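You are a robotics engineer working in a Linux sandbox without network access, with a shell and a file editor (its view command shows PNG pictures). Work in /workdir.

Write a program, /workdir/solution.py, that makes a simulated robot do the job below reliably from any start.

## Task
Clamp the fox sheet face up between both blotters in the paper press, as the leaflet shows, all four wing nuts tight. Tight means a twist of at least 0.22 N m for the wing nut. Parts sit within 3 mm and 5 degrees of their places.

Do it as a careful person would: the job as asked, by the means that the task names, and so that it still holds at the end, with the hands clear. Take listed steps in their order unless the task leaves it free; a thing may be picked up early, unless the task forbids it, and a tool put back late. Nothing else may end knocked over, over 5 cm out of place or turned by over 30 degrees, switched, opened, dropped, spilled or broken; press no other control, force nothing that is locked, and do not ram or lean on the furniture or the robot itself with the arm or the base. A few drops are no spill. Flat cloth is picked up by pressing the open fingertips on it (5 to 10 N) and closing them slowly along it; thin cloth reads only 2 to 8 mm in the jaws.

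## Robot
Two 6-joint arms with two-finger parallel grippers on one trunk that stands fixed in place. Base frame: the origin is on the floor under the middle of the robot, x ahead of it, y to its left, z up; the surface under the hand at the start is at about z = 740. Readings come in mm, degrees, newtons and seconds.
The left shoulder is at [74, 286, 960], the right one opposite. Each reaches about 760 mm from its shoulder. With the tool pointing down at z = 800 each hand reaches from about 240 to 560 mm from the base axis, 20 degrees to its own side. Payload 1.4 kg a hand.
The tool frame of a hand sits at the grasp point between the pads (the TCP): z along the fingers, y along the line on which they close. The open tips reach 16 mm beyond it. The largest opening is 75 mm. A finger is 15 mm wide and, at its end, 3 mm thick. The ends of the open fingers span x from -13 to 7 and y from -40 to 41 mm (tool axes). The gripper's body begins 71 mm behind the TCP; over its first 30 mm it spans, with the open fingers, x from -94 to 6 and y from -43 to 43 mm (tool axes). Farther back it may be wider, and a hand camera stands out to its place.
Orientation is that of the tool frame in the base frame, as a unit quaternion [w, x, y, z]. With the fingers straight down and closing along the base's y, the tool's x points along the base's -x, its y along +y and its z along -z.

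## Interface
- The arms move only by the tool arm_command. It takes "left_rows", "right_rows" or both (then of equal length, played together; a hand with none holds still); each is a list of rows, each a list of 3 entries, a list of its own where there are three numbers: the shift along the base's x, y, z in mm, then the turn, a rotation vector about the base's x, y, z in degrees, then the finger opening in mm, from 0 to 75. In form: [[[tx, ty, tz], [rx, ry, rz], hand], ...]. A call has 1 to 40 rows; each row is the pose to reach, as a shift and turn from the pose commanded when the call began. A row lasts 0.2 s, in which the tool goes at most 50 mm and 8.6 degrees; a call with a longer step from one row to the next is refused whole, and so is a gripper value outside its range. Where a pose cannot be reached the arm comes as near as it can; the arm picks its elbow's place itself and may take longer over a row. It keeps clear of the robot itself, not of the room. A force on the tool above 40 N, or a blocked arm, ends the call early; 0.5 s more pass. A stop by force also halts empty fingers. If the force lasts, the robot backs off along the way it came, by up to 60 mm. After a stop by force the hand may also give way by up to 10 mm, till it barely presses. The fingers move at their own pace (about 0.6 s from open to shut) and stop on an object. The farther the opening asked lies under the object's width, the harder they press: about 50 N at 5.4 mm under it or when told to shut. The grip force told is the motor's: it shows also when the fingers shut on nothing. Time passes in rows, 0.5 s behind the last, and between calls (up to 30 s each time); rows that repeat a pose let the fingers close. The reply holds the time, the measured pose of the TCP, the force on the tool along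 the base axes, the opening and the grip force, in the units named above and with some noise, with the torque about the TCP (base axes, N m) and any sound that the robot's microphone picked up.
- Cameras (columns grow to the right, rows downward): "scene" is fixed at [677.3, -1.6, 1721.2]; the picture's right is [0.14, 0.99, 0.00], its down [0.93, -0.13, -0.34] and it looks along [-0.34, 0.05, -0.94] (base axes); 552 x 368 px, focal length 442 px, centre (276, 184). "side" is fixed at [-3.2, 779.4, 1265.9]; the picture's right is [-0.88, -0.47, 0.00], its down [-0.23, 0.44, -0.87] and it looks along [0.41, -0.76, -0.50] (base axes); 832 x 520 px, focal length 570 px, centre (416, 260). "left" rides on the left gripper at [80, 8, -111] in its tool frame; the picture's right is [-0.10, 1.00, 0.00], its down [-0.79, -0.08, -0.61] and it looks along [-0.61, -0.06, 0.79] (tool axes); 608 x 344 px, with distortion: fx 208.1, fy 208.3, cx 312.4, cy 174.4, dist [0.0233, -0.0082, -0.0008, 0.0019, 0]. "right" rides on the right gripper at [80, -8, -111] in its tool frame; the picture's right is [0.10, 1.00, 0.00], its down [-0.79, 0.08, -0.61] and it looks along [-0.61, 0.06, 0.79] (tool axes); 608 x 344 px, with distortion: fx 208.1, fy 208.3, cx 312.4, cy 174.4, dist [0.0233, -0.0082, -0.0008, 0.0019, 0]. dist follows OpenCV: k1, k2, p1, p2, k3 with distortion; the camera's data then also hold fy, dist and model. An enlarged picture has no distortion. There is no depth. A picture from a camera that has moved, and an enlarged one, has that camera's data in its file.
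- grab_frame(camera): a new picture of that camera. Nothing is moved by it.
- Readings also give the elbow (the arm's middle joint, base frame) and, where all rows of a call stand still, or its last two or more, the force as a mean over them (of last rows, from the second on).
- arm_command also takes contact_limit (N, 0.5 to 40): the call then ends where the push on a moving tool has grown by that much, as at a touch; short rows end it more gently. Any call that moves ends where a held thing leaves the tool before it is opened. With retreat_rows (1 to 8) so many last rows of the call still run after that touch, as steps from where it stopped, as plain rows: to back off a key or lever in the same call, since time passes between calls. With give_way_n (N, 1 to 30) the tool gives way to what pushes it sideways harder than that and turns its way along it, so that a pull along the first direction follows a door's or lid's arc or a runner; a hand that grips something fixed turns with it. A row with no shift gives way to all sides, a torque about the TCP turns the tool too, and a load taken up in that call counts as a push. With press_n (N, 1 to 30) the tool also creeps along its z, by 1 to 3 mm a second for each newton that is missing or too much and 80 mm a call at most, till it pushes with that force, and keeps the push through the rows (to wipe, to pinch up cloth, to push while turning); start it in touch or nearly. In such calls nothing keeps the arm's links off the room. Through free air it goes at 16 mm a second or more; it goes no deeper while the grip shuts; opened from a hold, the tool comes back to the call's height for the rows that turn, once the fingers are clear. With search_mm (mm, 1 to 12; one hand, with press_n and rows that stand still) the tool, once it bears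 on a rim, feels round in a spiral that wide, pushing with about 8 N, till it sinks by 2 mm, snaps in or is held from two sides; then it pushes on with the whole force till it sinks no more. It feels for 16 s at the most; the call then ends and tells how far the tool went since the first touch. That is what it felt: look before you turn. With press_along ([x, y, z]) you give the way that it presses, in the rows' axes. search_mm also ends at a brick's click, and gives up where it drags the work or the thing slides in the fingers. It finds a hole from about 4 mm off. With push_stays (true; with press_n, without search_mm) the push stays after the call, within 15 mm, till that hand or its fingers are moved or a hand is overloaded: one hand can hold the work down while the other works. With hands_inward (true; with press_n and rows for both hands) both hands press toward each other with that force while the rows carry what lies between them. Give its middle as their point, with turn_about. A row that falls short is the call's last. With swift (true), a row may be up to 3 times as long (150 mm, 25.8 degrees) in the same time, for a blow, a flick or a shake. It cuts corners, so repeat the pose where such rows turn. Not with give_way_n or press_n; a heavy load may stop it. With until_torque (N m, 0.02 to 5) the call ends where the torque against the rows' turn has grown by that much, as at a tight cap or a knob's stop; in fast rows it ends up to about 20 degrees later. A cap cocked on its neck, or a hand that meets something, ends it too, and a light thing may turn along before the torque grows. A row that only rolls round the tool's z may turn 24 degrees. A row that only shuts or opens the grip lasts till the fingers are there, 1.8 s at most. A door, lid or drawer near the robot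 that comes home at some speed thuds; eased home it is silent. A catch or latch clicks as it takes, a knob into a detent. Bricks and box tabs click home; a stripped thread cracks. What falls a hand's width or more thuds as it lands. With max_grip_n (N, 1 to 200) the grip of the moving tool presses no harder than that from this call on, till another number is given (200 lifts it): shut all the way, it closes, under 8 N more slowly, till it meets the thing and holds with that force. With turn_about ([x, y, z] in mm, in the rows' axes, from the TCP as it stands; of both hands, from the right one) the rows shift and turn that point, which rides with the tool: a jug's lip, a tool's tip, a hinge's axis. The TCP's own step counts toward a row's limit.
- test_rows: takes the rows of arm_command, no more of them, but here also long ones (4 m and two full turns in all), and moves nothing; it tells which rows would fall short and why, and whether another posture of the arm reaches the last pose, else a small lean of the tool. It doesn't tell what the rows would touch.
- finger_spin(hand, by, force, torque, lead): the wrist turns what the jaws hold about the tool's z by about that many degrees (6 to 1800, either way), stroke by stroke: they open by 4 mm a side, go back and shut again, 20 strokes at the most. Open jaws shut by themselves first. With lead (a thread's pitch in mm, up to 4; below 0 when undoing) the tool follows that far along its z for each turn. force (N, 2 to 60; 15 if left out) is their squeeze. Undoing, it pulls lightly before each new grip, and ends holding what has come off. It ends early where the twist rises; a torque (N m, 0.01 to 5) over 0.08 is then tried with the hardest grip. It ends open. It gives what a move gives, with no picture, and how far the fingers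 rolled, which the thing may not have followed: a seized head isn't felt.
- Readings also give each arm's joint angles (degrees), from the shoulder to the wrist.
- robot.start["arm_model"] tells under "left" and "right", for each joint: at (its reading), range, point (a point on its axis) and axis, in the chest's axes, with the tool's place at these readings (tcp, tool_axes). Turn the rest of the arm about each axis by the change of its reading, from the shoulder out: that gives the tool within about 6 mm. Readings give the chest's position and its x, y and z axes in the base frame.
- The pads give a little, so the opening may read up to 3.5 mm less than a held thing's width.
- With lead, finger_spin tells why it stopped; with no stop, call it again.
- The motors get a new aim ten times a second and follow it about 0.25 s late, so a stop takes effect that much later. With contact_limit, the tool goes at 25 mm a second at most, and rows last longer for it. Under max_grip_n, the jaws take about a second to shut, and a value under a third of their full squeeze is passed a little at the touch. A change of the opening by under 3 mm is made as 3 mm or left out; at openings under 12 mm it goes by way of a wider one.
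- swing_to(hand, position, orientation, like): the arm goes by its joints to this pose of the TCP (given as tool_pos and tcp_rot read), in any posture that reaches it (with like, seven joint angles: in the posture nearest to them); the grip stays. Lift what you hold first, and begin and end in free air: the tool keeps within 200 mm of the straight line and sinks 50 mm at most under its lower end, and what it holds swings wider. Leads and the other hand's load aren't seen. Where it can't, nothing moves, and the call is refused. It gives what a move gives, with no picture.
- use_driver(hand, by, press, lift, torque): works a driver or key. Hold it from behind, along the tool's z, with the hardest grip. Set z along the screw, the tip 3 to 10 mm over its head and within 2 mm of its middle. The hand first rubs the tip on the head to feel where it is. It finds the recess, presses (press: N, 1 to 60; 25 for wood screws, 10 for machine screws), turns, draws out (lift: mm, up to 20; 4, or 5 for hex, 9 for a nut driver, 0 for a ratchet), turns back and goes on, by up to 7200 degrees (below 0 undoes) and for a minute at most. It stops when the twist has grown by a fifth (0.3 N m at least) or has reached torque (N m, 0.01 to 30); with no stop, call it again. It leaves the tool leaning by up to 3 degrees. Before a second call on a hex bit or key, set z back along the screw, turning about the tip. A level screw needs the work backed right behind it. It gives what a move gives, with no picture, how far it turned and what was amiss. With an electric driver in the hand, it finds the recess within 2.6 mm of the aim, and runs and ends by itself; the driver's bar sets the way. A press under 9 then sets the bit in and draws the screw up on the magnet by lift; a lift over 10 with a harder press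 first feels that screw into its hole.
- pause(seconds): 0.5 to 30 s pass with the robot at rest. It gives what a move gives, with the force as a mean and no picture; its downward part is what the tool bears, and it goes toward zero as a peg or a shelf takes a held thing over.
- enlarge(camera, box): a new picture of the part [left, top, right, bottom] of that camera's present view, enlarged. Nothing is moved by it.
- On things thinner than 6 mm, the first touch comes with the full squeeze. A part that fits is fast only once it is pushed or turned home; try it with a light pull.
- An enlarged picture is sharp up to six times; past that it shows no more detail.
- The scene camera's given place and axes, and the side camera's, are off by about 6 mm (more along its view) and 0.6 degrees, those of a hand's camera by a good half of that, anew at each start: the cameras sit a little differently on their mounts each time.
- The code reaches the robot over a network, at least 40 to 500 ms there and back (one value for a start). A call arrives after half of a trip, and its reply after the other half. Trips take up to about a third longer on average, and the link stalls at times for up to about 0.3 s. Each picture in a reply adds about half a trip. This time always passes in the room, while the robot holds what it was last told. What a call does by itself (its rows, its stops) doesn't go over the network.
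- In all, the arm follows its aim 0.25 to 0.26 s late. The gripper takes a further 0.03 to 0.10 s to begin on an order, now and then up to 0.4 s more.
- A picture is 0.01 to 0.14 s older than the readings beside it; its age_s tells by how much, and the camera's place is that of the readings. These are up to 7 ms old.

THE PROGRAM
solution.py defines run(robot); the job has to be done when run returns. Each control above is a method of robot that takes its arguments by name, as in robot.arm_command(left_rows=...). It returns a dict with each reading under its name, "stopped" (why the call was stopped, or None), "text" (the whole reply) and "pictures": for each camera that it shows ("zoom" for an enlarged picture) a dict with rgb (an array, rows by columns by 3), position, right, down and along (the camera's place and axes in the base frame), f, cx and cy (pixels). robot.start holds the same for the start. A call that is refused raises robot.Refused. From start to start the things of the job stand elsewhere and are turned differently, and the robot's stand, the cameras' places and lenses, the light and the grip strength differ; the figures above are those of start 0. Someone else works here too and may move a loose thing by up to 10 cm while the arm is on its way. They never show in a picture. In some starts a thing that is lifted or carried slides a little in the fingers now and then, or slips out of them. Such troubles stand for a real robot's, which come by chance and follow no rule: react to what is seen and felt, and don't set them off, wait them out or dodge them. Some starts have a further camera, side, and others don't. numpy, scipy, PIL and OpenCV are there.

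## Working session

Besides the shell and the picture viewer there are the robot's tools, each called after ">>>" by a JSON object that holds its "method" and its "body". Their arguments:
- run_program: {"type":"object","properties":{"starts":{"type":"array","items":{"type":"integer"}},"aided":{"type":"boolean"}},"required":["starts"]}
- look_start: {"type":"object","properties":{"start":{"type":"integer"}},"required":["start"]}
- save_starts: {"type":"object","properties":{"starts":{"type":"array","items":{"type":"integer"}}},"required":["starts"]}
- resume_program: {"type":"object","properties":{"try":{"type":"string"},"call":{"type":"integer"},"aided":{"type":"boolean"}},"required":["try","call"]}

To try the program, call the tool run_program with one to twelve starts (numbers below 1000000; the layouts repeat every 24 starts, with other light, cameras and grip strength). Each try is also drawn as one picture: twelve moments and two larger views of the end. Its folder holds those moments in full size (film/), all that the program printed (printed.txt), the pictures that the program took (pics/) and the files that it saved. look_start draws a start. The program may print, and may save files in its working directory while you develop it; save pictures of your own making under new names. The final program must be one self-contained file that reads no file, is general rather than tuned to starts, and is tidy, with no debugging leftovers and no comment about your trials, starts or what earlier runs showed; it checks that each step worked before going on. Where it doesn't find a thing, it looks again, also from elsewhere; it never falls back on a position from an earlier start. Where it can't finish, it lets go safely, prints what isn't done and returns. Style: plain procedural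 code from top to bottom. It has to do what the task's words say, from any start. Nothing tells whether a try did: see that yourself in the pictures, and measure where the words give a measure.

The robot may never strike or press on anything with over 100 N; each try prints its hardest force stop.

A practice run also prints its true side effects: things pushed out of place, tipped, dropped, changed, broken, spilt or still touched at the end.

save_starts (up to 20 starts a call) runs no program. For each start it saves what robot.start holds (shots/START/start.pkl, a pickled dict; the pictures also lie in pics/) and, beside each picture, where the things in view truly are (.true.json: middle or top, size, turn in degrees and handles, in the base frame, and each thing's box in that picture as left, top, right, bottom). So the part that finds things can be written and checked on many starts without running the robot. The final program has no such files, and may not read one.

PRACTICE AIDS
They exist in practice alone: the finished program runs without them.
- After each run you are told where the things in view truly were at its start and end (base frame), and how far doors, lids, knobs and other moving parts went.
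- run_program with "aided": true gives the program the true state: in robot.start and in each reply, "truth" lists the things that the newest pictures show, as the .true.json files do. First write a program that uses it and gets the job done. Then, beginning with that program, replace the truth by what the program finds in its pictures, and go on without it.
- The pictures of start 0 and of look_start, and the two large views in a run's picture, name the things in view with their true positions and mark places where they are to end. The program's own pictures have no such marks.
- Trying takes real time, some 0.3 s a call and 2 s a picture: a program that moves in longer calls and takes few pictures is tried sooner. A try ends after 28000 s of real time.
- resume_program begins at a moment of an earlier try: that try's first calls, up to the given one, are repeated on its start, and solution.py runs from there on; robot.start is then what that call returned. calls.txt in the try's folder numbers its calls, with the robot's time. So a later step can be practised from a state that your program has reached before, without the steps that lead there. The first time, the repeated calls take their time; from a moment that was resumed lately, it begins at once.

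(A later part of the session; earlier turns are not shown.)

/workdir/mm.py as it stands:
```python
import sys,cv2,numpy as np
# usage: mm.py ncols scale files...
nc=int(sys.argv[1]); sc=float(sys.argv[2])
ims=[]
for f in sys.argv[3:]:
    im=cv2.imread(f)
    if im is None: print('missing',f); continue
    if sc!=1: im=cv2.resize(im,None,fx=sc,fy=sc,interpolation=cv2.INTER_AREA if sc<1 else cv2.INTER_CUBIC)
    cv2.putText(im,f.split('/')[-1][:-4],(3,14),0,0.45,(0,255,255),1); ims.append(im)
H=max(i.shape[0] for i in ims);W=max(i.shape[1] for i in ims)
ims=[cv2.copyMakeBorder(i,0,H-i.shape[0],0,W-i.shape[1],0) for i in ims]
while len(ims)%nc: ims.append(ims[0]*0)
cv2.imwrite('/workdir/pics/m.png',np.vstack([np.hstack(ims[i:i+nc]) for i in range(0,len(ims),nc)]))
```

>>> {"method": "run_program", "body": {"starts": [96,97,98,99,100,101,102,103,104,105,106,107]}}

```text
start 96: the program ran to its end; ended at 2053 s after 1119 calls; force stops 0; side effects: none; picture: runs/061_start96/film.png
truly, at the start (base frame, mm): press base middle [503.0, 34.0, 776.0], turned -87.0 degrees; blotter middle [483.0, -158.0, 815.0], turned 90.0 degrees; fox sheet middle [483.0, -111.0, 805.0], turned -90.0 degrees; blotter middle [483.0, -208.0, 815.0], turned 90.0 degrees; press plate middle [469.0, 273.0, 767.0], turned -3.0 degrees; spacer washer middle [349.0, 74.0, 752.0], turned 48.0 degrees; spacer washer middle [344.0, 22.0, 752.0], turned -143.0 degrees; spacer washer middle [281.0, 168.0, 752.0], turned 123.0 degrees; spacer washer middle [295.0, 432.0, 752.0], turned 133.0 degrees; wing nut middle [342.0, -73.0, 756.0], turned 87.0 degrees; wing nut middle [326.0, -122.0, 758.0], turned 175.0 degrees; wing nut middle [326.0, -184.0, 758.0], turned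 -170.0 degrees; wing nut middle [326.0, -246.0, 758.0], turned -155.0 degrees; sheet holder middle [483.0, -160.0, 762.0], turned -90.0 degrees; press drawing board middle [438.0, 100.0, 744.0], turned -90.0 degrees
truly, at the end (base frame, mm): press base middle [506.0, 36.0, 776.0], turned -88.0 degrees; blotter middle [507.0, 35.0, 771.0], turned -90.0 degrees; fox sheet middle [507.0, 34.0, 772.0], turned -87.0 degrees; blotter middle [507.0, 35.0, 774.0], turned -89.0 degrees; press plate middle [506.0, 35.0, 794.0], turned -88.0 degrees; spacer washer middle [602.0, 114.0, 791.0], turned 26.0 degrees; spacer washer middle [412.0, -43.0, 791.0], turned -62.0 degrees; spacer washer middle [407.0, 107.0, 791.0], turned 157.0 degrees; spacer washer middle [607.0, -36.0, 791.0], turned 52.0 degrees; wing nut middle [406.0, 107.0, 805.0], turned -152.0 degrees; wing nut middle [601.0, 115.0, 805.0], turned -119.0 degrees; wing nut middle [607.0, -35.0, 805.0], turned -118.0 degrees; wing nut middle [411.0, -43.0, 805.0], turned -95.0 degrees; folded shirt middle [403.0, -645.0, 771.0], turned -89.0 degrees; folded shirt middle [413.0, -641.0, 750.0], turned -91.0 degrees
The press is loaded and its four nuts are tight.

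start 97: the program ran to its end; ended at 1781 s after 1047 calls; force stops 0; side effects: none; picture: runs/061_start97/film.png
truly, at the start (base frame, mm): press base middle [508.0, 200.0, 776.0], turned -90.0 degrees; blotter middle [533.0, -58.0, 815.0], turned 90.0 degrees; fox sheet middle [533.0, -11.0, 805.0], turned -90.0 degrees; blotter middle [533.0, -108.0, 815.0], turned 90.0 degrees; press plate middle [523.0, 455.0, 767.0], turned -90.0 degrees; spacer washer middle [474.0, 327.0, 752.0], turned 33.0 degrees; spacer washer middle [334.0, 592.0, 752.0], turned -153.0 degrees; spacer washer middle [395.0, 600.0, 749.0], turned 162.0 degrees; spacer washer middle [375.0, 382.0, 752.0], turned -25.0 degrees; wing nut middle [376.0, 40.0, 758.0], turned 160.0 degrees; wing nut middle [370.0, -1.0, 756.0], turned 19.0 degrees; wing nut middle [376.0, -84.0, 758.0], turned -170.0 degrees; wing nut middle [387.0, -160.0, 756.0], turned 90.0 degrees; folded shirt middle [453.0, -545.0, 771.0], turned -89.0 degrees; folded shirt middle [463.0, -541.0, 750.0], turned -91.0 degrees
truly, at the end (base frame, mm): press base middle [513.0, 205.0, 776.0], turned -91.0 degrees; blotter middle [513.0, 205.0, 771.0], turned -92.0 degrees; fox sheet middle [514.0, 204.0, 772.0], turned -92.0 degrees; blotter middle [514.0, 205.0, 774.0], turned -91.0 degrees; press plate middle [513.0, 206.0, 794.0], turned -92.0 degrees; spacer washer middle [413.0, 132.0, 791.0], turned -94.0 degrees; spacer washer middle [613.0, 278.0, 791.0], turned 146.0 degrees; spacer washer middle [610.0, 128.0, 791.0], turned 36.0 degrees; spacer washer middle [418.0, 283.0, 791.0], turned -50.0 degrees; wing nut middle [413.0, 133.0, 805.0], turned -149.0 degrees; wing nut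 middle [417.0, 283.0, 805.0], turned -108.0 degrees; wing nut middle [613.0, 278.0, 805.0], turned -109.0 degrees; wing nut middle [609.0, 128.0, 805.0], turned -10.0 degrees
A part shifted in the fingers as it was set down.
The press is loaded and its four nuts are tight.

start 98: the program ran to its end; ended at 1904 s after 1098 calls; force stops 0; side effects: none; picture: runs/061_start98/film.png
truly, at the start (base frame, mm): press base middle [508.0, 200.0, 776.0], turned -90.0 degrees; blotter middle [533.0, -58.0, 815.0], turned 90.0 degrees; fox sheet middle [533.0, -11.0, 805.0], turned -90.0 degrees; blotter middle [533.0, -108.0, 815.0], turned 90.0 degrees; press plate middle [539.0, 542.0, 767.0], turned 0.0 degrees; spacer washer middle [341.0, 211.0, 752.0], turned 87.0 degrees; spacer washer middle [355.0, 321.0, 752.0], turned -81.0 degrees; spacer washer middle [375.0, 427.0, 752.0], turned 71.0 degrees; spacer washer middle [332.0, 544.0, 752.0], turned -70.0 degrees; wing nut middle [377.0, 20.0, 756.0], turned 148.0 degrees; wing nut middle [376.0, -22.0, 758.0], turned 175.0 degrees; wing nut middle [369.0, -100.0, 756.0], turned 14.0 degrees; wing nut middle [376.0, -146.0, 758.0], turned -155.0 degrees; press drawing board middle [488.0, 200.0, 744.0], turned -90.0 degrees; sheet holder middle [533.0, -60.0, 762.0], turned -90.0 degrees
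truly, at the end (base frame, mm): press base middle [510.0, 203.0, 776.0], turned -91.0 degrees; blotter middle [510.0, 203.0, 771.0], turned -92.0 degrees; fox sheet middle [511.0, 203.0, 772.0], turned -90.0 degrees; blotter middle [512.0, 203.0, 774.0], turned -90.0 degrees; press plate middle [510.0, 204.0, 794.0], turned -91.0 degrees; spacer washer middle [411.0, 130.0, 791.0], turned -19.0 degrees; spacer washer middle [414.0, 280.0, 791.0], turned 173.0 degrees; spacer washer middle [606.0, 126.0, 791.0], turned 34.0 degrees; spacer washer middle [610.0, 276.0, 791.0], turned -114.0 degrees; wing nut middle [410.0, 130.0, 805.0], turned -161.0 degrees; wing nut middle [610.0, 276.0, 805.0], turned -87.0 degrees; wing nut middle [414.0, 280.0, 805.0], turned -17.0 degrees; wing nut middle [606.0, 126.0, 805.0], turned -102.0 degrees; folded shirt middle [453.0, -545.0, 771.0], turned -89.0 degrees
The press is loaded and its four nuts are tight.

start 99: the program ran to its end; ended at 2185 s after 1202 calls; force stops 0; side effects: none; picture: runs/061_start99/film.png
truly, at the start (base frame, mm): press base middle [558.0, 150.0, 776.0], turned -90.0 degrees; blotter middle [583.0, -108.0, 815.0], turned 90.0 degrees; fox sheet middle [583.0, -61.0, 805.0], turned -90.0 degrees; blotter middle [583.0, -158.0, 815.0], turned 90.0 degrees; press plate middle [597.0, 409.0, 767.0], turned -86.0 degrees; spacer washer middle [384.0, 523.0, 752.0], turned -89.0 degrees; spacer washer middle [381.0, 188.0, 752.0], turned 137.0 degrees; spacer washer middle [374.0, 273.0, 750.0], turned 17.0 degrees; spacer washer middle [536.0, 539.0, 752.0], turned 101.0 degrees; wing nut middle [426.0, -10.0, 758.0], turned 160.0 degrees; wing nut middle [438.0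, -86.0, 756.0], turned 70.0 degrees; wing nut middle [441.0, -143.0, 756.0], turned -55.0 degrees; wing nut middle [426.0, -196.0, 758.0], turned -155.0 degrees; folded shirt middle [503.0, -595.0, 771.0], turned -89.0 degrees; folded shirt middle [513.0, -591.0, 750.0], turned -91.0 degrees
truly, at the end (base frame, mm): press base middle [544.0, 149.0, 776.0], turned -94.0 degrees; blotter middle [544.0, 149.0, 771.0], turned -94.0 degrees; fox sheet middle [545.0, 148.0, 772.0], turned -95.0 degrees; blotter middle [545.0, 148.0, 774.0], turned -93.0 degrees; press plate middle [544.0, 149.0, 794.0], turned -94.0 degrees; spacer washer middle [453.0, 231.0, 791.0], turned -146.0 degrees; spacer washer middle [441.0, 82.0, 791.0], turned 108.0 degrees; spacer washer middle [647.0, 217.0, 791.0], turned 66.0 degrees; spacer washer middle [636.0, 67.0, 791.0], turned 55.0 degrees; wing nut middle [648.0, 216.0, 805.0], turned 179.0 degrees; wing nut middle [441.0, 81.0, 805.0], turned 98.0 degrees; wing nut middle [452.0, 231.0, 805.0], turned -55.0 degrees; wing nut middle [637.0, 67.0, 805.0], turned -151.0 degrees
The press is loaded and its four nuts are tight.

start 100: the program ran to its end; ended at 1407 s after 1914 calls; force stops 0; side effects: none; picture: runs/061_start100/film.png
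truly, at the start (base frame, mm): press base middle [508.0, 150.0, 776.0], turned -90.0 degrees; blotter middle [533.0, -108.0, 815.0], turned 90.0 degrees; fox sheet middle [533.0, -61.0, 805.0], turned -90.0 degrees; blotter middle [533.0, -158.0, 815.0], turned 90.0 degrees; press plate middle [533.0, 407.0, 767.0], turned 83.0 degrees; spacer washer middle [339.0, 289.0, 752.0], turned -62.0 degrees; spacer washer middle [377.0, 518.0, 752.0], turned 159.0 degrees; spacer washer middle [324.0, 164.0, 750.0], turned -43.0 degrees; spacer washer middle [608.0, 272.0, 752.0], turned 99.0 degrees; wing nut middle [376.0, -10.0, 758.0], turned 160.0 degrees; wing nut middle [376.0, -72.0, 758.0], turned 175.0 degrees; wing nut middle [376.0, -134.0, 758.0], turned -170.0 degrees; wing nut middle [376.0, -196.0, 758.0], turned -155.0 degrees; press drawing board middle [488.0, 150.0, 744.0], turned -90.0 degrees; sheet holder middle [533.0, -110.0, 762.0], turned -90.0 degrees
truly, at the end (base frame, mm): press base middle [408.0, 225.0, 775.0], turned -89.0 degrees; blotter middle [409.0, 225.0, 770.0], turned -92.0 degrees; fox sheet middle [410.0, 224.0, 771.0], turned -90.0 degrees; blotter middle [409.0, 224.0, 773.0], turned -90.0 degrees; press plate middle [409.0, 225.0, 793.0], turned 90.0 degrees; spacer washer middle [311.0, 149.0, 789.0], turned -87.0 degrees; spacer washer middle [310.0, 299.0, 789.0], turned 100.0 degrees; spacer washer middle [506.0, 301.0, 791.0], turned 16.0 degrees; spacer washer middle [454.0, 336.0, 758.0], turned -174.0 degrees; wing nut middle [376.0, -10.0, 758.0], turned 160.0 degrees; wing nut middle [376.0, -72.0, 758.0], turned 175.0 degrees; wing nut middle [376.0, -134.0, 758.0], turned -170.0 degrees; wing nut middle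 [376.0, -196.0, 758.0], turned -155.0 degrees
Not done: putting on the washers, putting on the nuts, tightening the nuts, sliding the press back to its place (a part is not where it was seen).

start 101: the program ran to its end; ended at 2675 s after 1522 calls; force stops 0; side effects: none; picture: runs/061_start101/film.png
truly, at the start (base frame, mm): press base middle [560.0, 167.0, 776.0], turned -91.0 degrees; blotter middle [583.0, -58.0, 815.0], turned 90.0 degrees; fox sheet middle [583.0, -11.0, 805.0], turned -90.0 degrees; blotter middle [583.0, -108.0, 815.0], turned 90.0 degrees; press plate middle [584.0, 480.0, 767.0], turned -96.0 degrees; spacer washer middle [385.0, 338.0, 752.0], turned 45.0 degrees; spacer washer middle [393.0, 550.0, 752.0], turned -98.0 degrees; spacer washer middle [392.0, 230.0, 752.0], turned 52.0 degrees; spacer washer middle [422.0, 598.0, 750.0], turned 114.0 degrees; wing nut middle [426.0, 40.0, 758.0], turned 160.0 degrees; wing nut middle [426.0, -22.0, 758.0], turned 175.0 degrees; wing nut middle [426.0, -84.0, 758.0], turned -170.0 degrees; wing nut middle [426.0, -146.0, 758.0], turned -155.0 degrees; folded shirt middle [503.0, -545.0, 771.0], turned -89.0 degrees; folded shirt middle [513.0, -541.0, 750.0], turned -91.0 degrees; press drawing board middle [538.0, 200.0, 744.0], turned -90.0 degrees
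truly, at the end (base frame, mm): press base middle [564.0, 172.0, 775.0], turned -95.0 degrees; blotter middle [563.0, 173.0, 770.0], turned -95.0 degrees; fox sheet middle [564.0, 171.0, 771.0], turned -96.0 degrees; blotter middle [564.0, 172.0, 773.0], turned -95.0 degrees; press plate middle [563.0, 173.0, 793.0], turned -95.0 degrees; spacer washer middle [460.0, 105.0, 789.0], turned -8.0 degrees; spacer washer middle [666.0, 239.0, 791.0], turned -143.0 degrees; spacer washer middle [472.0, 254.0, 788.0], turned 48.0 degrees; spacer washer middle [654.0, 90.0, 791.0], turned -9.0 degrees; wing nut middle [460.0, 105.0, 803.0], turned -114.0 degrees; wing nut middle [667.0, 239.0, 805.0], turned -139.0 degrees; wing nut middle [472.0, 255.0, 803.0], turned -103.0 degrees; wing nut middle [655.0, 89.0, 805.0], turned -133.0 degrees
The press is loaded and its four nuts are tight.

start 102: the program ran to its end; ended at 2722 s after 1322 calls; force stops 0; side effects: none; picture: runs/061_start102/film.png
truly, at the start (base frame, mm): press base middle [508.0, 0.0, 776.0], turned -90.0 degrees; blotter middle [533.0, -258.0, 815.0], turned 90.0 degrees; fox sheet middle [533.0, -211.0, 805.0], turned -90.0 degrees; blotter middle [533.0, -308.0, 815.0], turned 90.0 degrees; press plate middle [523.0, 255.0, 767.0], turned -90.0 degrees; spacer washer middle [344.0, 128.0, 752.0], turned 7.0 degrees; spacer washer middle [440.0, 132.0, 752.0], turned 25.0 degrees; spacer washer middle [504.0, 379.0, 752.0], turned -63.0 degrees; spacer washer middle [360.0, 392.0, 752.0], turned -139.0 degrees; wing nut middle [394.0, -150.0, 756.0], turned -165.0 degrees; wing nut middle [376.0, -222.0, 758.0], turned 175.0 degrees; wing nut middle [376.0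, -284.0, 758.0], turned -170.0 degrees; wing nut middle [376.0, -346.0, 758.0], turned -155.0 degrees; sheet holder middle [533.0, -260.0, 762.0], turned -90.0 degrees; press drawing board middle [488.0, 0.0, 744.0], turned -90.0 degrees
truly, at the end (base frame, mm): press base middle [509.0, 3.0, 776.0], turned -92.0 degrees; blotter middle [508.0, 3.0, 771.0], turned -92.0 degrees; fox sheet middle [510.0, 4.0, 772.0], turned -93.0 degrees; blotter middle [510.0, 2.0, 774.0], turned -92.0 degrees; press plate middle [510.0, 3.0, 794.0], turned -93.0 degrees; spacer washer middle [409.0, -69.0, 791.0], turned -19.0 degrees; spacer washer middle [415.0, 82.0, 791.0], turned -71.0 degrees; spacer washer middle [610.0, 73.0, 791.0], turned -145.0 degrees; spacer washer middle [604.0, -75.0, 791.0], turned -174.0 degrees; wing nut middle [610.0, 74.0, 805.0], turned -71.0 degrees; wing nut middle [415.0, 82.0, 805.0], turned -165.0 degrees; wing nut middle [604.0, -76.0, 805.0], turned 57.0 degrees; wing nut middle [408.0, -68.0, 805.0], turned -162.0 degrees
The press is loaded and its four nuts are tight.

start 103: the program ran to its end; ended at 2243 s after 1229 calls; force stops 0; side effects: none; picture: runs/061_start103/film.png
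truly, at the start (base frame, mm): press base middle [508.0, 100.0, 776.0], turned -90.0 degrees; blotter middle [533.0, -158.0, 815.0], turned 90.0 degrees; fox sheet middle [533.0, -111.0, 805.0], turned -90.0 degrees; blotter middle [533.0, -208.0, 815.0], turned 90.0 degrees; press plate middle [523.0, 355.0, 767.0], turned -90.0 degrees; spacer washer middle [374.0, 312.0, 752.0], turned 1.0 degrees; spacer washer middle [324.0, 112.0, 750.0], turned 152.0 degrees; spacer washer middle [345.0, 413.0, 752.0], turned -150.0 degrees; spacer washer middle [440.0, 502.0, 749.0], turned 115.0 degrees; wing nut middle [376.0, -60.0, 758.0], turned 160.0 degrees; wing nut middle [376.0, -122.0, 758.0], turned 175.0 degrees; wing nut middle [365.0, -194.0, 756.0], turned -120.0 degrees; wing nut middle [364.0, -240.0, 756.0], turned -21.0 degrees; sheet holder middle [533.0, -160.0, 762.0], turned -90.0 degrees; press drawing board middle [488.0, 100.0, 744.0], turned -90.0 degrees
truly, at the end (base frame, mm): press base middle [506.0, 104.0, 775.0], turned -91.0 degrees; blotter middle [505.0, 103.0, 770.0], turned -91.0 degrees; fox sheet middle [506.0, 103.0, 771.0], turned -91.0 degrees; blotter middle [506.0, 104.0, 773.0], turned -90.0 degrees; press plate middle [506.0, 104.0, 793.0], turned -91.0 degrees; spacer washer middle [406.0, 31.0, 789.0], turned -40.0 degrees; spacer washer middle [604.0, 177.0, 791.0], turned -164.0 degrees; spacer washer middle [409.0, 181.0, 789.0], turned 160.0 degrees; spacer washer middle [602.0, 27.0, 791.0], turned -12.0 degrees; wing nut middle [605.0, 177.0, 805.0], turned -170.0 degrees; wing nut middle [407.0, 30.0, 803.0], turned -29.0 degrees; wing nut middle [603.0, 27.0, 805.0], turned -161.0 degrees; wing nut middle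 [409.0, 180.0, 803.0], turned 40.0 degrees
The press is loaded and its four nuts are tight.

start 104: the program ran to its end; ended at 2142 s after 1215 calls; force stops 0; side effects: none; picture: runs/061_start104/film.png
truly, at the start (base frame, mm): press base middle [558.0, 200.0, 776.0], turned -90.0 degrees; blotter middle [583.0, -58.0, 815.0], turned 90.0 degrees; fox sheet middle [583.0, -11.0, 805.0], turned -90.0 degrees; blotter middle [583.0, -108.0, 815.0], turned 90.0 degrees; press plate middle [573.0, 455.0, 767.0], turned -90.0 degrees; spacer washer middle [413.0, 586.0, 752.0], turned -165.0 degrees; spacer washer middle [395.0, 281.0, 752.0], turned 165.0 degrees; spacer washer middle [489.0, 329.0, 752.0], turned 115.0 degrees; spacer washer middle [382.0, 441.0, 752.0], turned 9.0 degrees; wing nut middle [405.0, 55.0, 756.0], turned 138.0 degrees; wing nut middle [412.0, -34.0, 756.0], turned 92.0 degrees; wing nut middle [426.0, -84.0, 758.0], turned -170.0 degrees; wing nut middle [426.0, -146.0, 758.0], turned -155.0 degrees; press drawing board middle [538.0, 200.0, 744.0], turned -90.0 degrees; folded shirt middle [503.0, -544.0, 771.0], turned -89.0 degrees; folded shirt middle [513.0, -540.0, 750.0], turned -91.0 degrees
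truly, at the end (base frame, mm): press base middle [551.0, 184.0, 776.0], turned -95.0 degrees; blotter middle [552.0, 185.0, 771.0], turned -96.0 degrees; fox sheet middle [552.0, 184.0, 772.0], turned -96.0 degrees; blotter middle [552.0, 185.0, 774.0], turned -96.0 degrees; press plate middle [551.0, 185.0, 794.0], turned -95.0 degrees; spacer washer middle [654.0, 251.0, 793.0], turned 35.0 degrees; spacer washer middle [460.0, 268.0, 791.0], turned -100.0 degrees; spacer washer middle [446.0, 118.0, 789.0], turned -6.0 degrees; spacer washer middle [642.0, 101.0, 791.0], turned -49.0 degrees; wing nut middle [642.0, 101.0, 805.0], turned -153.0 degrees; wing nut middle [460.0, 267.0, 805.0], turned 113.0 degrees; wing nut middle [655.0, 250.0, 807.0], turned -167.0 degrees; wing nut middle [447.0, 118.0, 803.0], turned 106.0 degrees
The press is loaded and its four nuts are tight.

start 105: the program ran to its end; ended at 2141 s after 1004 calls; force stops 0; side effects: none; picture: runs/061_start105/film.png
truly, at the start (base frame, mm): press base middle [508.0, 100.0, 776.0], turned -90.0 degrees; blotter middle [533.0, -158.0, 815.0], turned 90.0 degrees; fox sheet middle [533.0, -111.0, 805.0], turned -90.0 degrees; blotter middle [533.0, -208.0, 815.0], turned 90.0 degrees; press plate middle [523.0, 355.0, 767.0], turned -90.0 degrees; spacer washer middle [341.0, 387.0, 752.0], turned 169.0 degrees; spacer washer middle [358.0, 223.0, 752.0], turned 139.0 degrees; spacer washer middle [415.0, 476.0, 752.0], turned 172.0 degrees; spacer washer middle [322.0, 489.0, 749.0], turned 23.0 degrees; wing nut middle [376.0, -60.0, 758.0], turned 160.0 degrees; wing nut middle [376.0, -122.0, 758.0], turned 175.0 degrees; wing nut middle [376.0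, -184.0, 758.0], turned -170.0 degrees; wing nut middle [376.0, -246.0, 758.0], turned -155.0 degrees; sheet holder middle [533.0, -160.0, 762.0], turned -90.0 degrees; press drawing board middle [488.0, 100.0, 744.0], turned -90.0 degrees
truly, at the end (base frame, mm): press base middle [515.0, 102.0, 775.0], turned -91.0 degrees; blotter middle [515.0, 102.0, 770.0], turned -91.0 degrees; fox sheet middle [513.0, 101.0, 771.0], turned -92.0 degrees; blotter middle [515.0, 102.0, 773.0], turned -91.0 degrees; press plate middle [514.0, 103.0, 793.0], turned -91.0 degrees; spacer washer middle [613.0, 174.0, 791.0], turned 151.0 degrees; spacer washer middle [415.0, 29.0, 789.0], turned 134.0 degrees; spacer washer middle [418.0, 179.0, 789.0], turned 133.0 degrees; spacer washer middle [610.0, 25.0, 791.0], turned -1.0 degrees; wing nut middle [614.0, 174.0, 805.0], turned -160.0 degrees; wing nut middle [418.0, 179.0, 803.0], turned -130.0 degrees; wing nut middle [611.0, 25.0, 805.0], turned -142.0 degrees; wing nut middle [415.0, 29.0, 803.0], turned 161.0 degrees
The press is loaded and its four nuts are tight.

start 106: the program ran to its end; ended at 1622 s after 1236 calls; force stops 0; side effects: none; picture: runs/061_start106/film.png
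truly, at the start (base frame, mm): press base middle [558.0, 200.0, 776.0], turned -90.0 degrees; blotter middle [583.0, -58.0, 815.0], turned 90.0 degrees; fox sheet middle [583.0, -11.0, 805.0], turned -90.0 degrees; blotter middle [583.0, -108.0, 815.0], turned 90.0 degrees; press plate middle [507.0, 597.0, 767.0], turned -2.0 degrees; spacer washer middle [435.0, 426.0, 752.0], turned 26.0 degrees; spacer washer middle [407.0, 242.0, 752.0], turned 39.0 degrees; spacer washer middle [373.0, 381.0, 749.0], turned -172.0 degrees; spacer washer middle [372.0, 490.0, 749.0], turned 143.0 degrees; wing nut middle [425.0, 49.0, 756.0], turned -112.0 degrees; wing nut middle [426.0, -22.0, 758.0], turned 175.0 degrees; wing nut middle [426.0, -84.0, 758.0], turned -170.0 degrees; wing nut middle [426.0, -146.0, 758.0], turned -155.0 degrees; press drawing board middle [538.0, 200.0, 744.0], turned -90.0 degrees; folded shirt middle [503.0, -545.0, 771.0], turned -89.0 degrees; folded shirt middle [513.0, -541.0, 750.0], turned -91.0 degrees
truly, at the end (base frame, mm): press base middle [415.0, 282.0, 775.0], turned -80.0 degrees; blotter middle [415.0, 282.0, 770.0], turned -79.0 degrees; fox sheet middle [416.0, 285.0, 771.0], turned -79.0 degrees; blotter middle [419.0, 281.0, 773.0], turned -79.0 degrees; press plate middle [415.0, 282.0, 793.0], turned -80.0 degrees; spacer washer middle [306.0, 338.0, 788.0], turned 5.0 degrees; spacer washer middle [331.0, 191.0, 788.0], turned 21.0 degrees; spacer washer middle [497.0, 373.0, 791.0], turned -87.0 degrees; spacer washer middle [524.0, 225.0, 791.0], turned -151.0 degrees; wing nut middle [429.0, 43.0, 758.0], turned -60.0 degrees; wing nut middle [498.0, 373.0, 806.0], turned -127.0 degrees; wing nut middle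 [426.0, -84.0, 758.0], turned -170.0 degrees; wing nut middle [426.0, -146.0, 758.0], turned -155.0 degrees
Not done: putting on the nuts, tightening the nuts, sliding the press back to its place (out of the left arm's reach).

start 107: the program ran to its end; ended at 2014 s after 1288 calls; force stops 1, the hardest at 47 N; side effects: none; picture: runs/061_start107/film.png
truly, at the start (base frame, mm): press base middle [458.0, 0.0, 776.0], turned -90.0 degrees; blotter middle [483.0, -258.0, 815.0], turned 90.0 degrees; fox sheet middle [483.0, -211.0, 805.0], turned -90.0 degrees; blotter middle [483.0, -308.0, 815.0], turned 90.0 degrees; press plate middle [470.0, 355.0, 767.0], turned 163.0 degrees; spacer washer middle [340.0, 150.0, 752.0], turned 110.0 degrees; spacer washer middle [274.0, 48.0, 750.0], turned -38.0 degrees; spacer washer middle [497.0, 171.0, 752.0], turned 154.0 degrees; spacer washer middle [273.0, 106.0, 750.0], turned 154.0 degrees; wing nut middle [326.0, -160.0, 758.0], turned 160.0 degrees; wing nut middle [326.0, -222.0, 758.0], turned 175.0 degrees; wing nut middle [320.0, -295.0, 756.0], turned -64.0 degrees; wing nut middle [326.0, -346.0, 758.0], turned -155.0 degrees; sheet holder middle [483.0, -260.0, 762.0], turned -90.0 degrees; press drawing board middle [438.0, 0.0, 744.0], turned -90.0 degrees
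truly, at the end (base frame, mm): press base middle [460.0, 2.0, 775.0], turned -92.0 degrees; blotter middle [460.0, 2.0, 770.0], turned -91.0 degrees; fox sheet middle [461.0, 1.0, 771.0], turned -93.0 degrees; blotter middle [462.0, 1.0, 773.0], turned -91.0 degrees; press plate middle [461.0, 1.0, 793.0], turned 88.0 degrees; spacer washer middle [364.0, 81.0, 788.0], turned 21.0 degrees; spacer washer middle [555.0, -76.0, 791.0], turned -54.0 degrees; spacer washer middle [359.0, -69.0, 789.0], turned 119.0 degrees; spacer washer middle [560.0, 74.0, 791.0], turned -158.0 degrees; wing nut middle [560.0, 74.0, 805.0], turned 92.0 degrees; wing nut middle [364.0, 81.0, 803.0], turned -163.0 degrees; wing nut middle [555.0, -76.0, 805.0], turned 34.0 degrees; wing nut middle [359.0, -69.0, 803.0], turned -48.0 degrees
A part shifted in the fingers as it was set down.
The press is loaded and its four nuts are tight.
```

```bash
cd /workdir && grep -c TROUBLE runs/061_*/log.txt; grep -h TROUBLE runs/061_*/log.txt | sed 's/.*TROUBLE//' | sort | uniq -c | sort -rn; grep -E "TROUBLE|WASHER|MOVE|TOW|NUT |_look" runs/061_start100/log.txt | cut -c1-140 | head -60
```

```text
runs/061_start100/log.txt:13
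runs/061_start101/log.txt:2
runs/061_start102/log.txt:1
runs/061_start103/log.txt:1
runs/061_start104/log.txt:1
runs/061_start105/log.txt:1
runs/061_start106/log.txt:13
runs/061_start107/log.txt:3
runs/061_start96/log.txt:1
runs/061_start97/log.txt:0
runs/061_start98/log.txt:0
runs/061_start99/log.txt:0
     11  put_washers Trouble('a part is not where it was seen')
     11  put_nuts Trouble("out of the left arm's reach")
      3  put_nuts Trouble('a part is not where it was seen')
      2  put_nuts Trouble('the fingers did not close on the part as they should')
      1  stack_sheets Trouble('a sheet is not where it was seen')
      1  stack_sheets Trouble('a sheet could not be brought to its place')
      1  return_press Trouble('the plate is not where it was seen')
      1  put_washers Trouble('the arm was stopped: stopped in row 7 (left hand): the force on the tool passed its limit at 47 N (the readings are from after the stop); the commanded pose is now the measured one')
      1  put_washers Slip('the arm was stopped: stopped in row 7 (left hand): the held thing left the tool; the commanded pose is now the measured one')
      1  put_washers Slip('the arm was stopped: stopped in row 6 (left hand): the held thing left the tool; the commanded pose is now the measured one')
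      1  put_nuts Trouble('a stud is not where it was seen')
      1  put_nuts Slip('the arm was stopped: stopped in row 5 (left hand): the held thing left the tool; the commanded pose is now the measured one')
      1  lay_plate Trouble('the plate is not in the hand as it was')
[251 #184] TROUBLE stack_sheets Trouble('a sheet is not where it was seen')
[436 #347] WASHER left [334.   288.75 752.03] 0 11 2 -33.00
[450 #350] 134_look [ 3.22  1.2   1.22  0.54 -3.2  -2.72] 0.98
[454 #355] 135_look [ 0.88 -0.38  0.44  0.19 -0.05 -3.69] 0.88
[486 #384] WASHER left [372.16 517.16 751.92] 40 11 1 -12.10
[492 #387] 143_look [-0.08  3.91  2.03  0.57  0.42  4.13] 0.99
[494 #390] 144_look [-0.08  0.47  0.34 -0.17 -0.02  1.6 ] 0.92
[519 #422] MOVE left [318.9  163.95 749.44] 38.68 (180, 11) -28 [394.1  391.54 766.88]
[530 #425] 163_look [ 2.83 -1.68  1.84 -1.19  0.17 -4.26] 0.80
[533 #429] 164_look [ 0.26 -0.85  0.46 -0.02 -0.02  2.91] 0.77
[550 #441] 165_look [  1.1    0.35  -0.28   0.03  -0.98 -75.27] 0.82
[550 #441] WASHER left [389.58 384.37 752.07] 20 22 0 -7.77
[556 #444] 166_look [ 1.67  0.75  1.69  0.54 -0.65  0.78] 1.00
[559 #448] 167_look [ 0.4  -0.03  0.04  0.07 -0.01  4.26] 0.97
[605 #498] MOVE left [603.21 272.12 751.9 ] 0.45 (300, 41) 41 [385.86 382.57 764.85]
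[617 #501] 190_look [-0.72  1.92 -1.45  0.11  0.48  2.59] 0.90
[621 #506] 191_look [-0.05 -2.28  0.68 -0.13  0.17  4.98] 0.79
[635 #516] 192_look [-3.41  2.46 -0.68  0.64  1.    3.21] 1.00
[640 #538] TOW left 1 [-90.  75.   0.] [-91.08  73.6    0.     0.     0.    -0.82] 12.00
[677 #556] WASHER left [392.43 382.39 752.06] 20 11 3 -18.67
[682 #559] 213_look [ 0.75  3.49  0.99  0.25  0.04 -2.44] 1.00
[684 #562] 214_look [ 0.92 -0.46  0.12  0.15 -0.17  4.29] 0.99
[692 #568] TROUBLE put_washers Slip('the arm was stopped: stopped in row 6 (left hand): the held thing left the tool; the commanded pose is 
[750 #696] MOVE left [450.69 340.91 752.36] 28.31 (-10, -25) 2 [390.91 384.07 767.38]
[761 #699] 322_look [-0.03 -0.02  2.57 16.14 22.6  12.63] 0.29
[761 #699] TROUBLE put_washers Trouble('a part is not where it was seen')
[818 #825] MOVE left [448.63 339.9  754.37] 28.34 (-10, -25) 2 [391.8  384.3  765.59]
[829 #828] 429_look [ 1.89 -0.48  1.39 19.19 18.77 -3.36] 0.30
[829 #828] TROUBLE put_washers Trouble('a part is not where it was seen')
[885 #953] MOVE left [450.45 341.09 752.84] 28.59 (-10, -25) 2 [391.14 384.13 766.97]
[896 #956] 535_look [ 0.36  0.52  1.86 16.09 22.4  15.54] 0.29
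[896 #956] TROUBLE put_washers Trouble('a part is not where it was seen')
[953 #1081] MOVE left [449.31 340.64 754.03] 28.47 (-10, -25) 2 [391.65 384.26 765.9 ]
[964 #1084] 641_look [ 1.37 -1.91  1.65 20.42 18.93 -8.55] 0.37
[964 #1084] TROUBLE put_washers Trouble('a part is not where it was seen')
[977 #1135] WASHER left [450.15 333.54 751.96] 100 0 3 81.37
[996 #1138] 681_look [ -0.58   6.58   0.17 -11.24  -1.22  10.7 ] 0.38
[996 #1138] TROUBLE put_washers Trouble('a part is not where it was seen')
[1052 #1262] MOVE left [449.2  340.88 753.88] 28.26 (315, 9, 0) 9 [391.63 385.03 768.56]
[1063 #1265] 786_look [  1.22   1.75   1.4    2.57   2.39 -26.95] 0.65
[1063 #1265] MOVE left [450.41 342.63 756.24] 24.83 (0, -13) -13 [395.48 384.97 765.8 ]
[1066 #1268] 787_look [ -0.27  -3.97  -0.87   0.34   0.54 -12.04] 0.36
[1066 #1268] TROUBLE put_washers Trouble('a part is not where it was seen')
[1122 #1395] MOVE left [449.59 341.02 752.85] 27.97 (-20, -13) 14 [389.34 383.91 766.91]
[1134 #1398] 895_look [ 0.25 -2.61  1.73 17.92 21.98  6.34] 0.34
[1134 #1398] TROUBLE put_washers Trouble('a part is not where it was seen')
[1190 #1523] MOVE left [449.94 341.31 753.04] 28.45 (315, -2, 0) -2 [393.32 385.47 768.9 ]
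[1201 #1526] 1001_look [ -0.04  -2.21   1.41   0.24   0.67 -25.64] 0.41
[1201 #1526] TROUBLE put_washers Trouble('a part is not where it was seen')
[1257 #1654] MOVE left [450.11 340.59 754.44] 28.38 (300, -24, -5) -24 [398.14 391.8  768.06]
[1268 #1657] 1110_look [ -0.03  -8.28  -3.01  -1.03  -0.08 -17.74] 0.29
[1268 #1657] TROUBLE put_washers Trouble('a part is not where it was seen')
[1325 #1781] MOVE left [450.48 341.77 752.94] 28.25 (-10, -25) 2 [391.17 384.13 766.86]
[1336 #1784] 1215_look [ 0.31 -2.22  2.81 18.54 19.84 -0.03] 0.31
[1336 #1784] TROUBLE put_washers Trouble('a part is not where it was seen')
[1392 #1909] MOVE left [449.91 340.48 753.71] 29.16 (285, -2, -5) -2 [397.45 386.93 768.31]
[1402 #1912] 1321_look [  0.64  -1.37   0.82   0.     0.27 -12.68] 0.41
[1402 #1912] TROUBLE put_washers Trouble('a part is not where it was seen')
```

View /workdir/runs/061_start100/film.png

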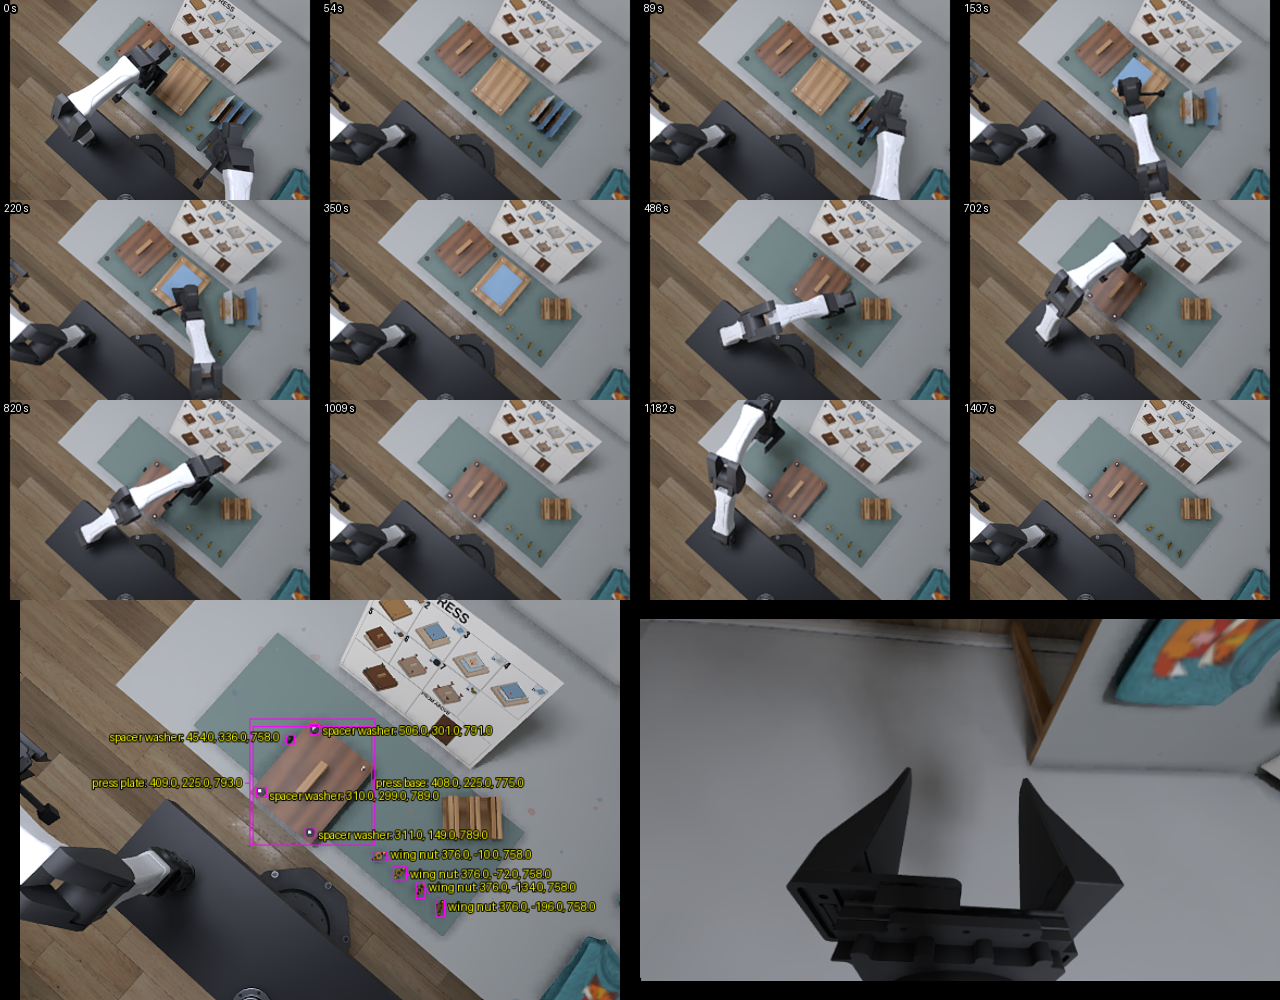

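```bash
cd /workdir && d=runs/061_start100/dbg; python3 mm.py 3 0.8 $d/322_look.jpg $d/681_look.jpg $d/786_look.jpg $d/895_look.jpg $d/1110_look.jpg $d/1321_look.jpg; grep -E "TROUBLE|WASHER|MOVE|TOW|NUT |_press|haul|SLIDE" runs/061_start106/log.txt | cut -c1-150 | head -60
```

```text
[628 #450] TROUBLE lay_plate Trouble('the plate is not in the hand as it was')
[777 #579] WASHER left [399.95 250.78 752.14] 0 22 2 -22.91
[811 #599] WASHER left [427.02 434.63 752.09] 20 11 1 -2.02
[850 #640] MOVE left [363.68 388.95 749.36] 29.47 (180, 11) -19 [420.34 450.11 767.83]
[886 #672] TOW left 1 [-140.   60.    0.] [-132.75   70.6     0.      0.      0.      5.97] 12.00
[906 #679] haul 4.87 [-1.84  0.79] [23.23 -9.58  1.95 -1.37 -5.49 -0.55] [ 6.  -3.3  0.7]
[908 #680] haul 17.05 [-3.93  1.65] [16.11 -7.66  2.76 -1.08 -3.94 -0.62] [ 8.  -4.7 -0.4]
[910 #681] haul 39.20 [-5.38  2.34] [ 5.64 -6.73  1.7  -0.82 -1.34 -0.5 ] [ 6.5 -5.  -0.4]
[912 #682] haul 63.79 [-5.89  2.95] [ 4.79 -2.55  1.08 -0.43 -1.31 -0.57] [ 6.8 -4.4  0.3]
[914 #683] haul 97.44 [-6.32  3.17] [-3.62  0.87 -1.06 -0.17  0.4   0.04] [ 5.4 -2.8 -1. ]
[915 #684] haul 133.69 [-5.74  3.04] [-6.08  1.71 -0.75  0.33  1.32  0.03] [ 5.3 -1.4 -0.1]
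[916 #685] haul 154.10 [-4.77  2.76] [-5.44  1.09 -1.09  0.56  1.25 -0.09] [ 5.7 -1.8 -0.1]
[925 #691] 240_press [ 3.    7.46  0.   -0.   -0.    3.54] 0.58
[925 #691] WASHER left [420.52 446.21 752.1 ] 20 11 0 10.86
[953 #716] MOVE left [362.39 498.51 749.46] 28.59 (180, 11) -19 [420.33 450.09 767.89]
[974 #732] WASHER left [420.09 442.85 752.05] 20 11 3 -8.11
[1013 #769] NUT left [420.03 -12.3  747.69] 0 0
[1210 #850] MOVE left [429.28  56.58 755.56] 93.02 (180, 41) -28 [418.19 119.63 771.29]
[1223 #859] TROUBLE put_nuts Trouble('the fingers did not close on the part as they should')
[1261 #896] TROUBLE put_nuts Trouble("out of the left arm's reach")
[1296 #930] TROUBLE put_nuts Trouble("out of the left arm's reach")
[1332 #964] TROUBLE put_nuts Trouble("out of the left arm's reach")
[1367 #998] TROUBLE put_nuts Trouble("out of the left arm's reach")
[1402 #1032] TROUBLE put_nuts Trouble("out of the left arm's reach")
[1438 #1066] TROUBLE put_nuts Trouble("out of the left arm's reach")
[1473 #1100] TROUBLE put_nuts Trouble("out of the left arm's reach")
[1509 #1134] TROUBLE put_nuts Trouble("out of the left arm's reach")
[1544 #1168] TROUBLE put_nuts Trouble("out of the left arm's reach")
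[1580 #1202] TROUBLE put_nuts Trouble("out of the left arm's reach")
[1616 #1236] TROUBLE put_nuts Trouble("out of the left arm's reach")
```

View /workdir/pics/m.png

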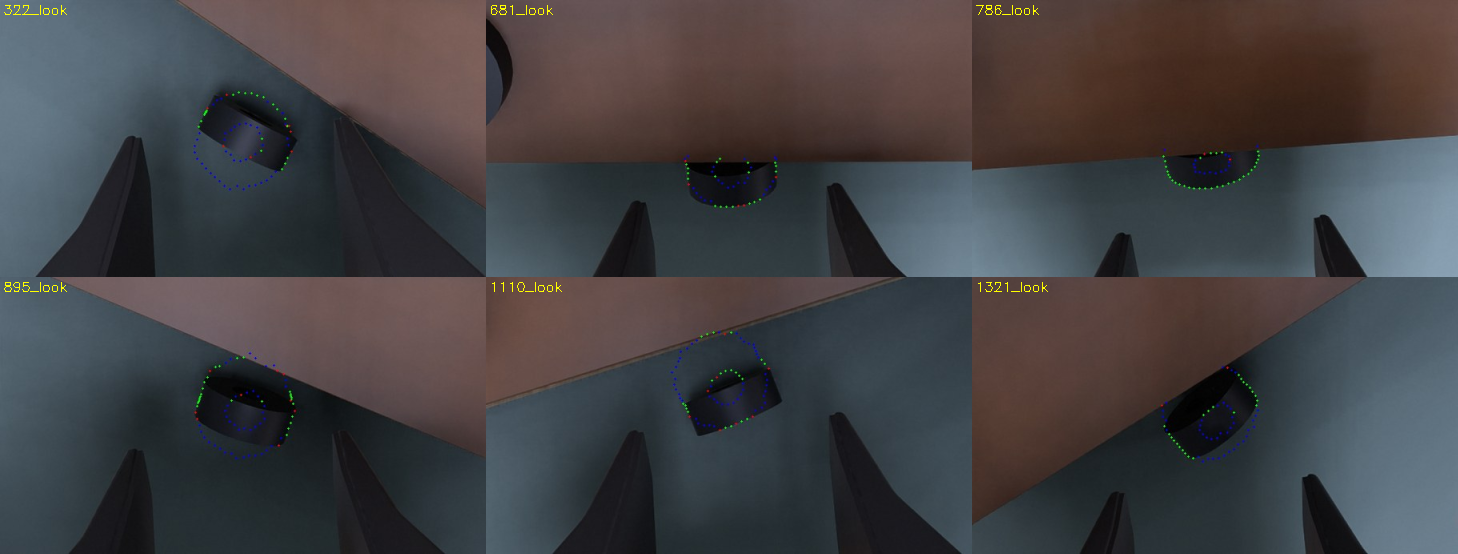

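```bash
cd /workdir && sed -n '/^\[1210 /,/^\[1297 /p' runs/061_start106/log.txt | cut -c1-170 | head -70
```

```text
[1210 #850] snapshot down1
[1210 #850] MOVE left [429.28  56.58 755.56] 93.02 (180, 41) -28 [418.19 119.63 771.29]
[1211 #851] regain left False [-0.29 -0.66 -0.47 -0.04  0.13 -0.04]
[1215 #853] 276_look [  1.42   5.23   4.98 -10.05   5.87  -1.58] 0.73
[1219 #857] 277_look [-0.25 -1.39  1.12  0.04  0.12 -0.02] 0.73
[1221 #858] down [ 3.48 -0.85  0.82 -0.36 -0.81  0.15] [-1.   1.4  4.5]
[1223 #859] gap 16.40 39.50
[1223 #859] TROUBLE put_nuts Trouble('the fingers did not close on the part as they should')
[1223 #859] snapshot trouble859
[1234 #867] regain left False [-0.24 -0.13 -0.18  0.04  0.    0.02]
[1238 #870] 278_plate [406.96 290.67 775.1 ] 0.52
[1238 #871] 279_plate [414. 288. 762.] 0.53
[1238 #872] 280_plate [414. 288. 762.] 0.28
[1238 #873] 281_plate [516. -70. 762.] 0.32
[1238 #874] 282_plate [516. -70. 762.] 0.17
[1238 #875] 283_plate [312. 178. 762.] 0.09
[1238 #876] 284_plate [312. 178. 762.] 0.10
[1238 #878] 285_plate [406.96 290.67 775.1 ] 0.52
[1238 #879] 286_plate [414. 288. 762.] 0.53
[1238 #880] 287_plate [414. 288. 762.] 0.28
[1238 #881] 288_plate [516. -70. 762.] 0.32
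[1238 #882] 289_plate [516. -70. 762.] 0.18
[1238 #883] 290_plate [312. 178. 762.] 0.09
[1238 #884] 291_plate [312. 178. 762.] 0.10
[1253 #885] regain left False [ 0.15  0.04  0.9  -0.04  0.15 -0.12]
[1257 #888] regain left False [ 0.5  -0.26 -1.99 -0.02 -0.01 -0.01]
[1261 #890] 292_plate [406.96 290.67 775.1 ] 0.52
[1261 #891] 293_plate [444. 296. 762.] 0.27
[1261 #892] 294_plate [444. 296. 762.] 0.52
[1261 #893] 295_plate [524. -56. 762.] 0.31
[1261 #894] 296_plate [524. -56. 762.] 0.18
[1261 #895] 297_plate [324. 206. 762.] 0.10
[1261 #896] 298_plate [324. 206. 762.] 0.08
[1261 #896] TROUBLE put_nuts Trouble("out of the left arm's reach")
[1261 #896] snapshot trouble896
[1274 #904] 299_plate [406.96 290.67 775.1 ] 0.52
[1274 #905] 300_plate [414. 288. 762.] 0.53
[1274 #906] 301_plate [414. 288. 762.] 0.27
[1274 #907] 302_plate [516. -70. 762.] 0.32
[1274 #908] 303_plate [516. -70. 762.] 0.18
[1274 #909] 304_plate [312. 178. 762.] 0.09
[1274 #910] 305_plate [312. 178. 762.] 0.09
[1274 #912] 306_plate [406.96 290.67 775.1 ] 0.52
[1274 #913] 307_plate [414. 288. 762.] 0.53
[1274 #914] 308_plate [414. 288. 762.] 0.28
[1274 #915] 309_plate [516. -70. 762.] 0.32
[1274 #916] 310_plate [516. -70. 762.] 0.18
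[1274 #917] 311_plate [312. 178. 762.] 0.08
[1274 #918] 312_plate [312. 178. 762.] 0.08
[1289 #919] regain left False [-0.23 -1.37 -0.97 -0.4   0.06 -0.06]
[1293 #922] regain left False [-1.09 -0.14  1.29 -0.1   0.25  0.07]
[1296 #924] 313_plate [406.96 290.67 775.1 ] 0.52
[1296 #925] 314_plate [442. 294. 762.] 0.29
[1296 #926] 315_plate [442. 294. 762.] 0.51
[1296 #927] 316_plate [520. -56. 762.] 0.30
[1296 #928] 317_plate [520. -56. 762.] 0.18
[1296 #929] 318_plate [328. 196. 762.] 0.08
[1296 #930] 319_plate [328. 196. 762.] 0.08
[1296 #930] TROUBLE put_nuts Trouble("out of the left arm's reach")
[1296 #930] snapshot trouble930
[1310 #938] 320_plate [406.96 290.67 775.1 ] 0.53
[1310 #939] 321_plate [414. 288. 762.] 0.53
[1310 #940] 322_plate [414. 288. 762.] 0.28
[1310 #941] 323_plate [516. -70. 762.] 0.32
[1310 #942] 324_plate [516. -70. 762.] 0.18
[1310 #943] 325_plate [312. 178. 762.] 0.09
[1310 #944] 326_plate [312. 178. 762.] 0.09
[1310 #946] 327_plate [406.96 290.67 775.1 ] 0.52
[1310 #947] 328_plate [414. 288. 762.] 0.53
[1310 #948] 329_plate [414. 288. 762.] 0.28
```

```bash
cd /workdir && d=runs/061_start106/dbg; python3 mm.py 2 1.3 $d/278_plate.jpg $d/240_press.jpg $d/276_look.jpg $d/277_look.jpg; grep -E "_plate \[.* 7[0-9][0-9]\.|_press" runs/061_start106/log.txt | head -8 | cut -c1-120
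```

```text
[8 #11] 003_plate [498. 604. 762.] 0.86
[662 #474] 151_plate [492.88 607.62 747.92] 0.97
[777 #565] 177_plate [546.15 210.15 775.1 ] 0.83
[850 #628] 210_plate [545.09 211.42 775.1 ] 0.77
[886 #660] 226_plate [545.66 211.27 775.1 ] 0.77
[925 #691] 240_press [ 3.    7.46  0.   -0.   -0.    3.54] 0.58
[1238 #870] 278_plate [406.96 290.67 775.1 ] 0.52
[1238 #871] 279_plate [414. 288. 762.] 0.53
```

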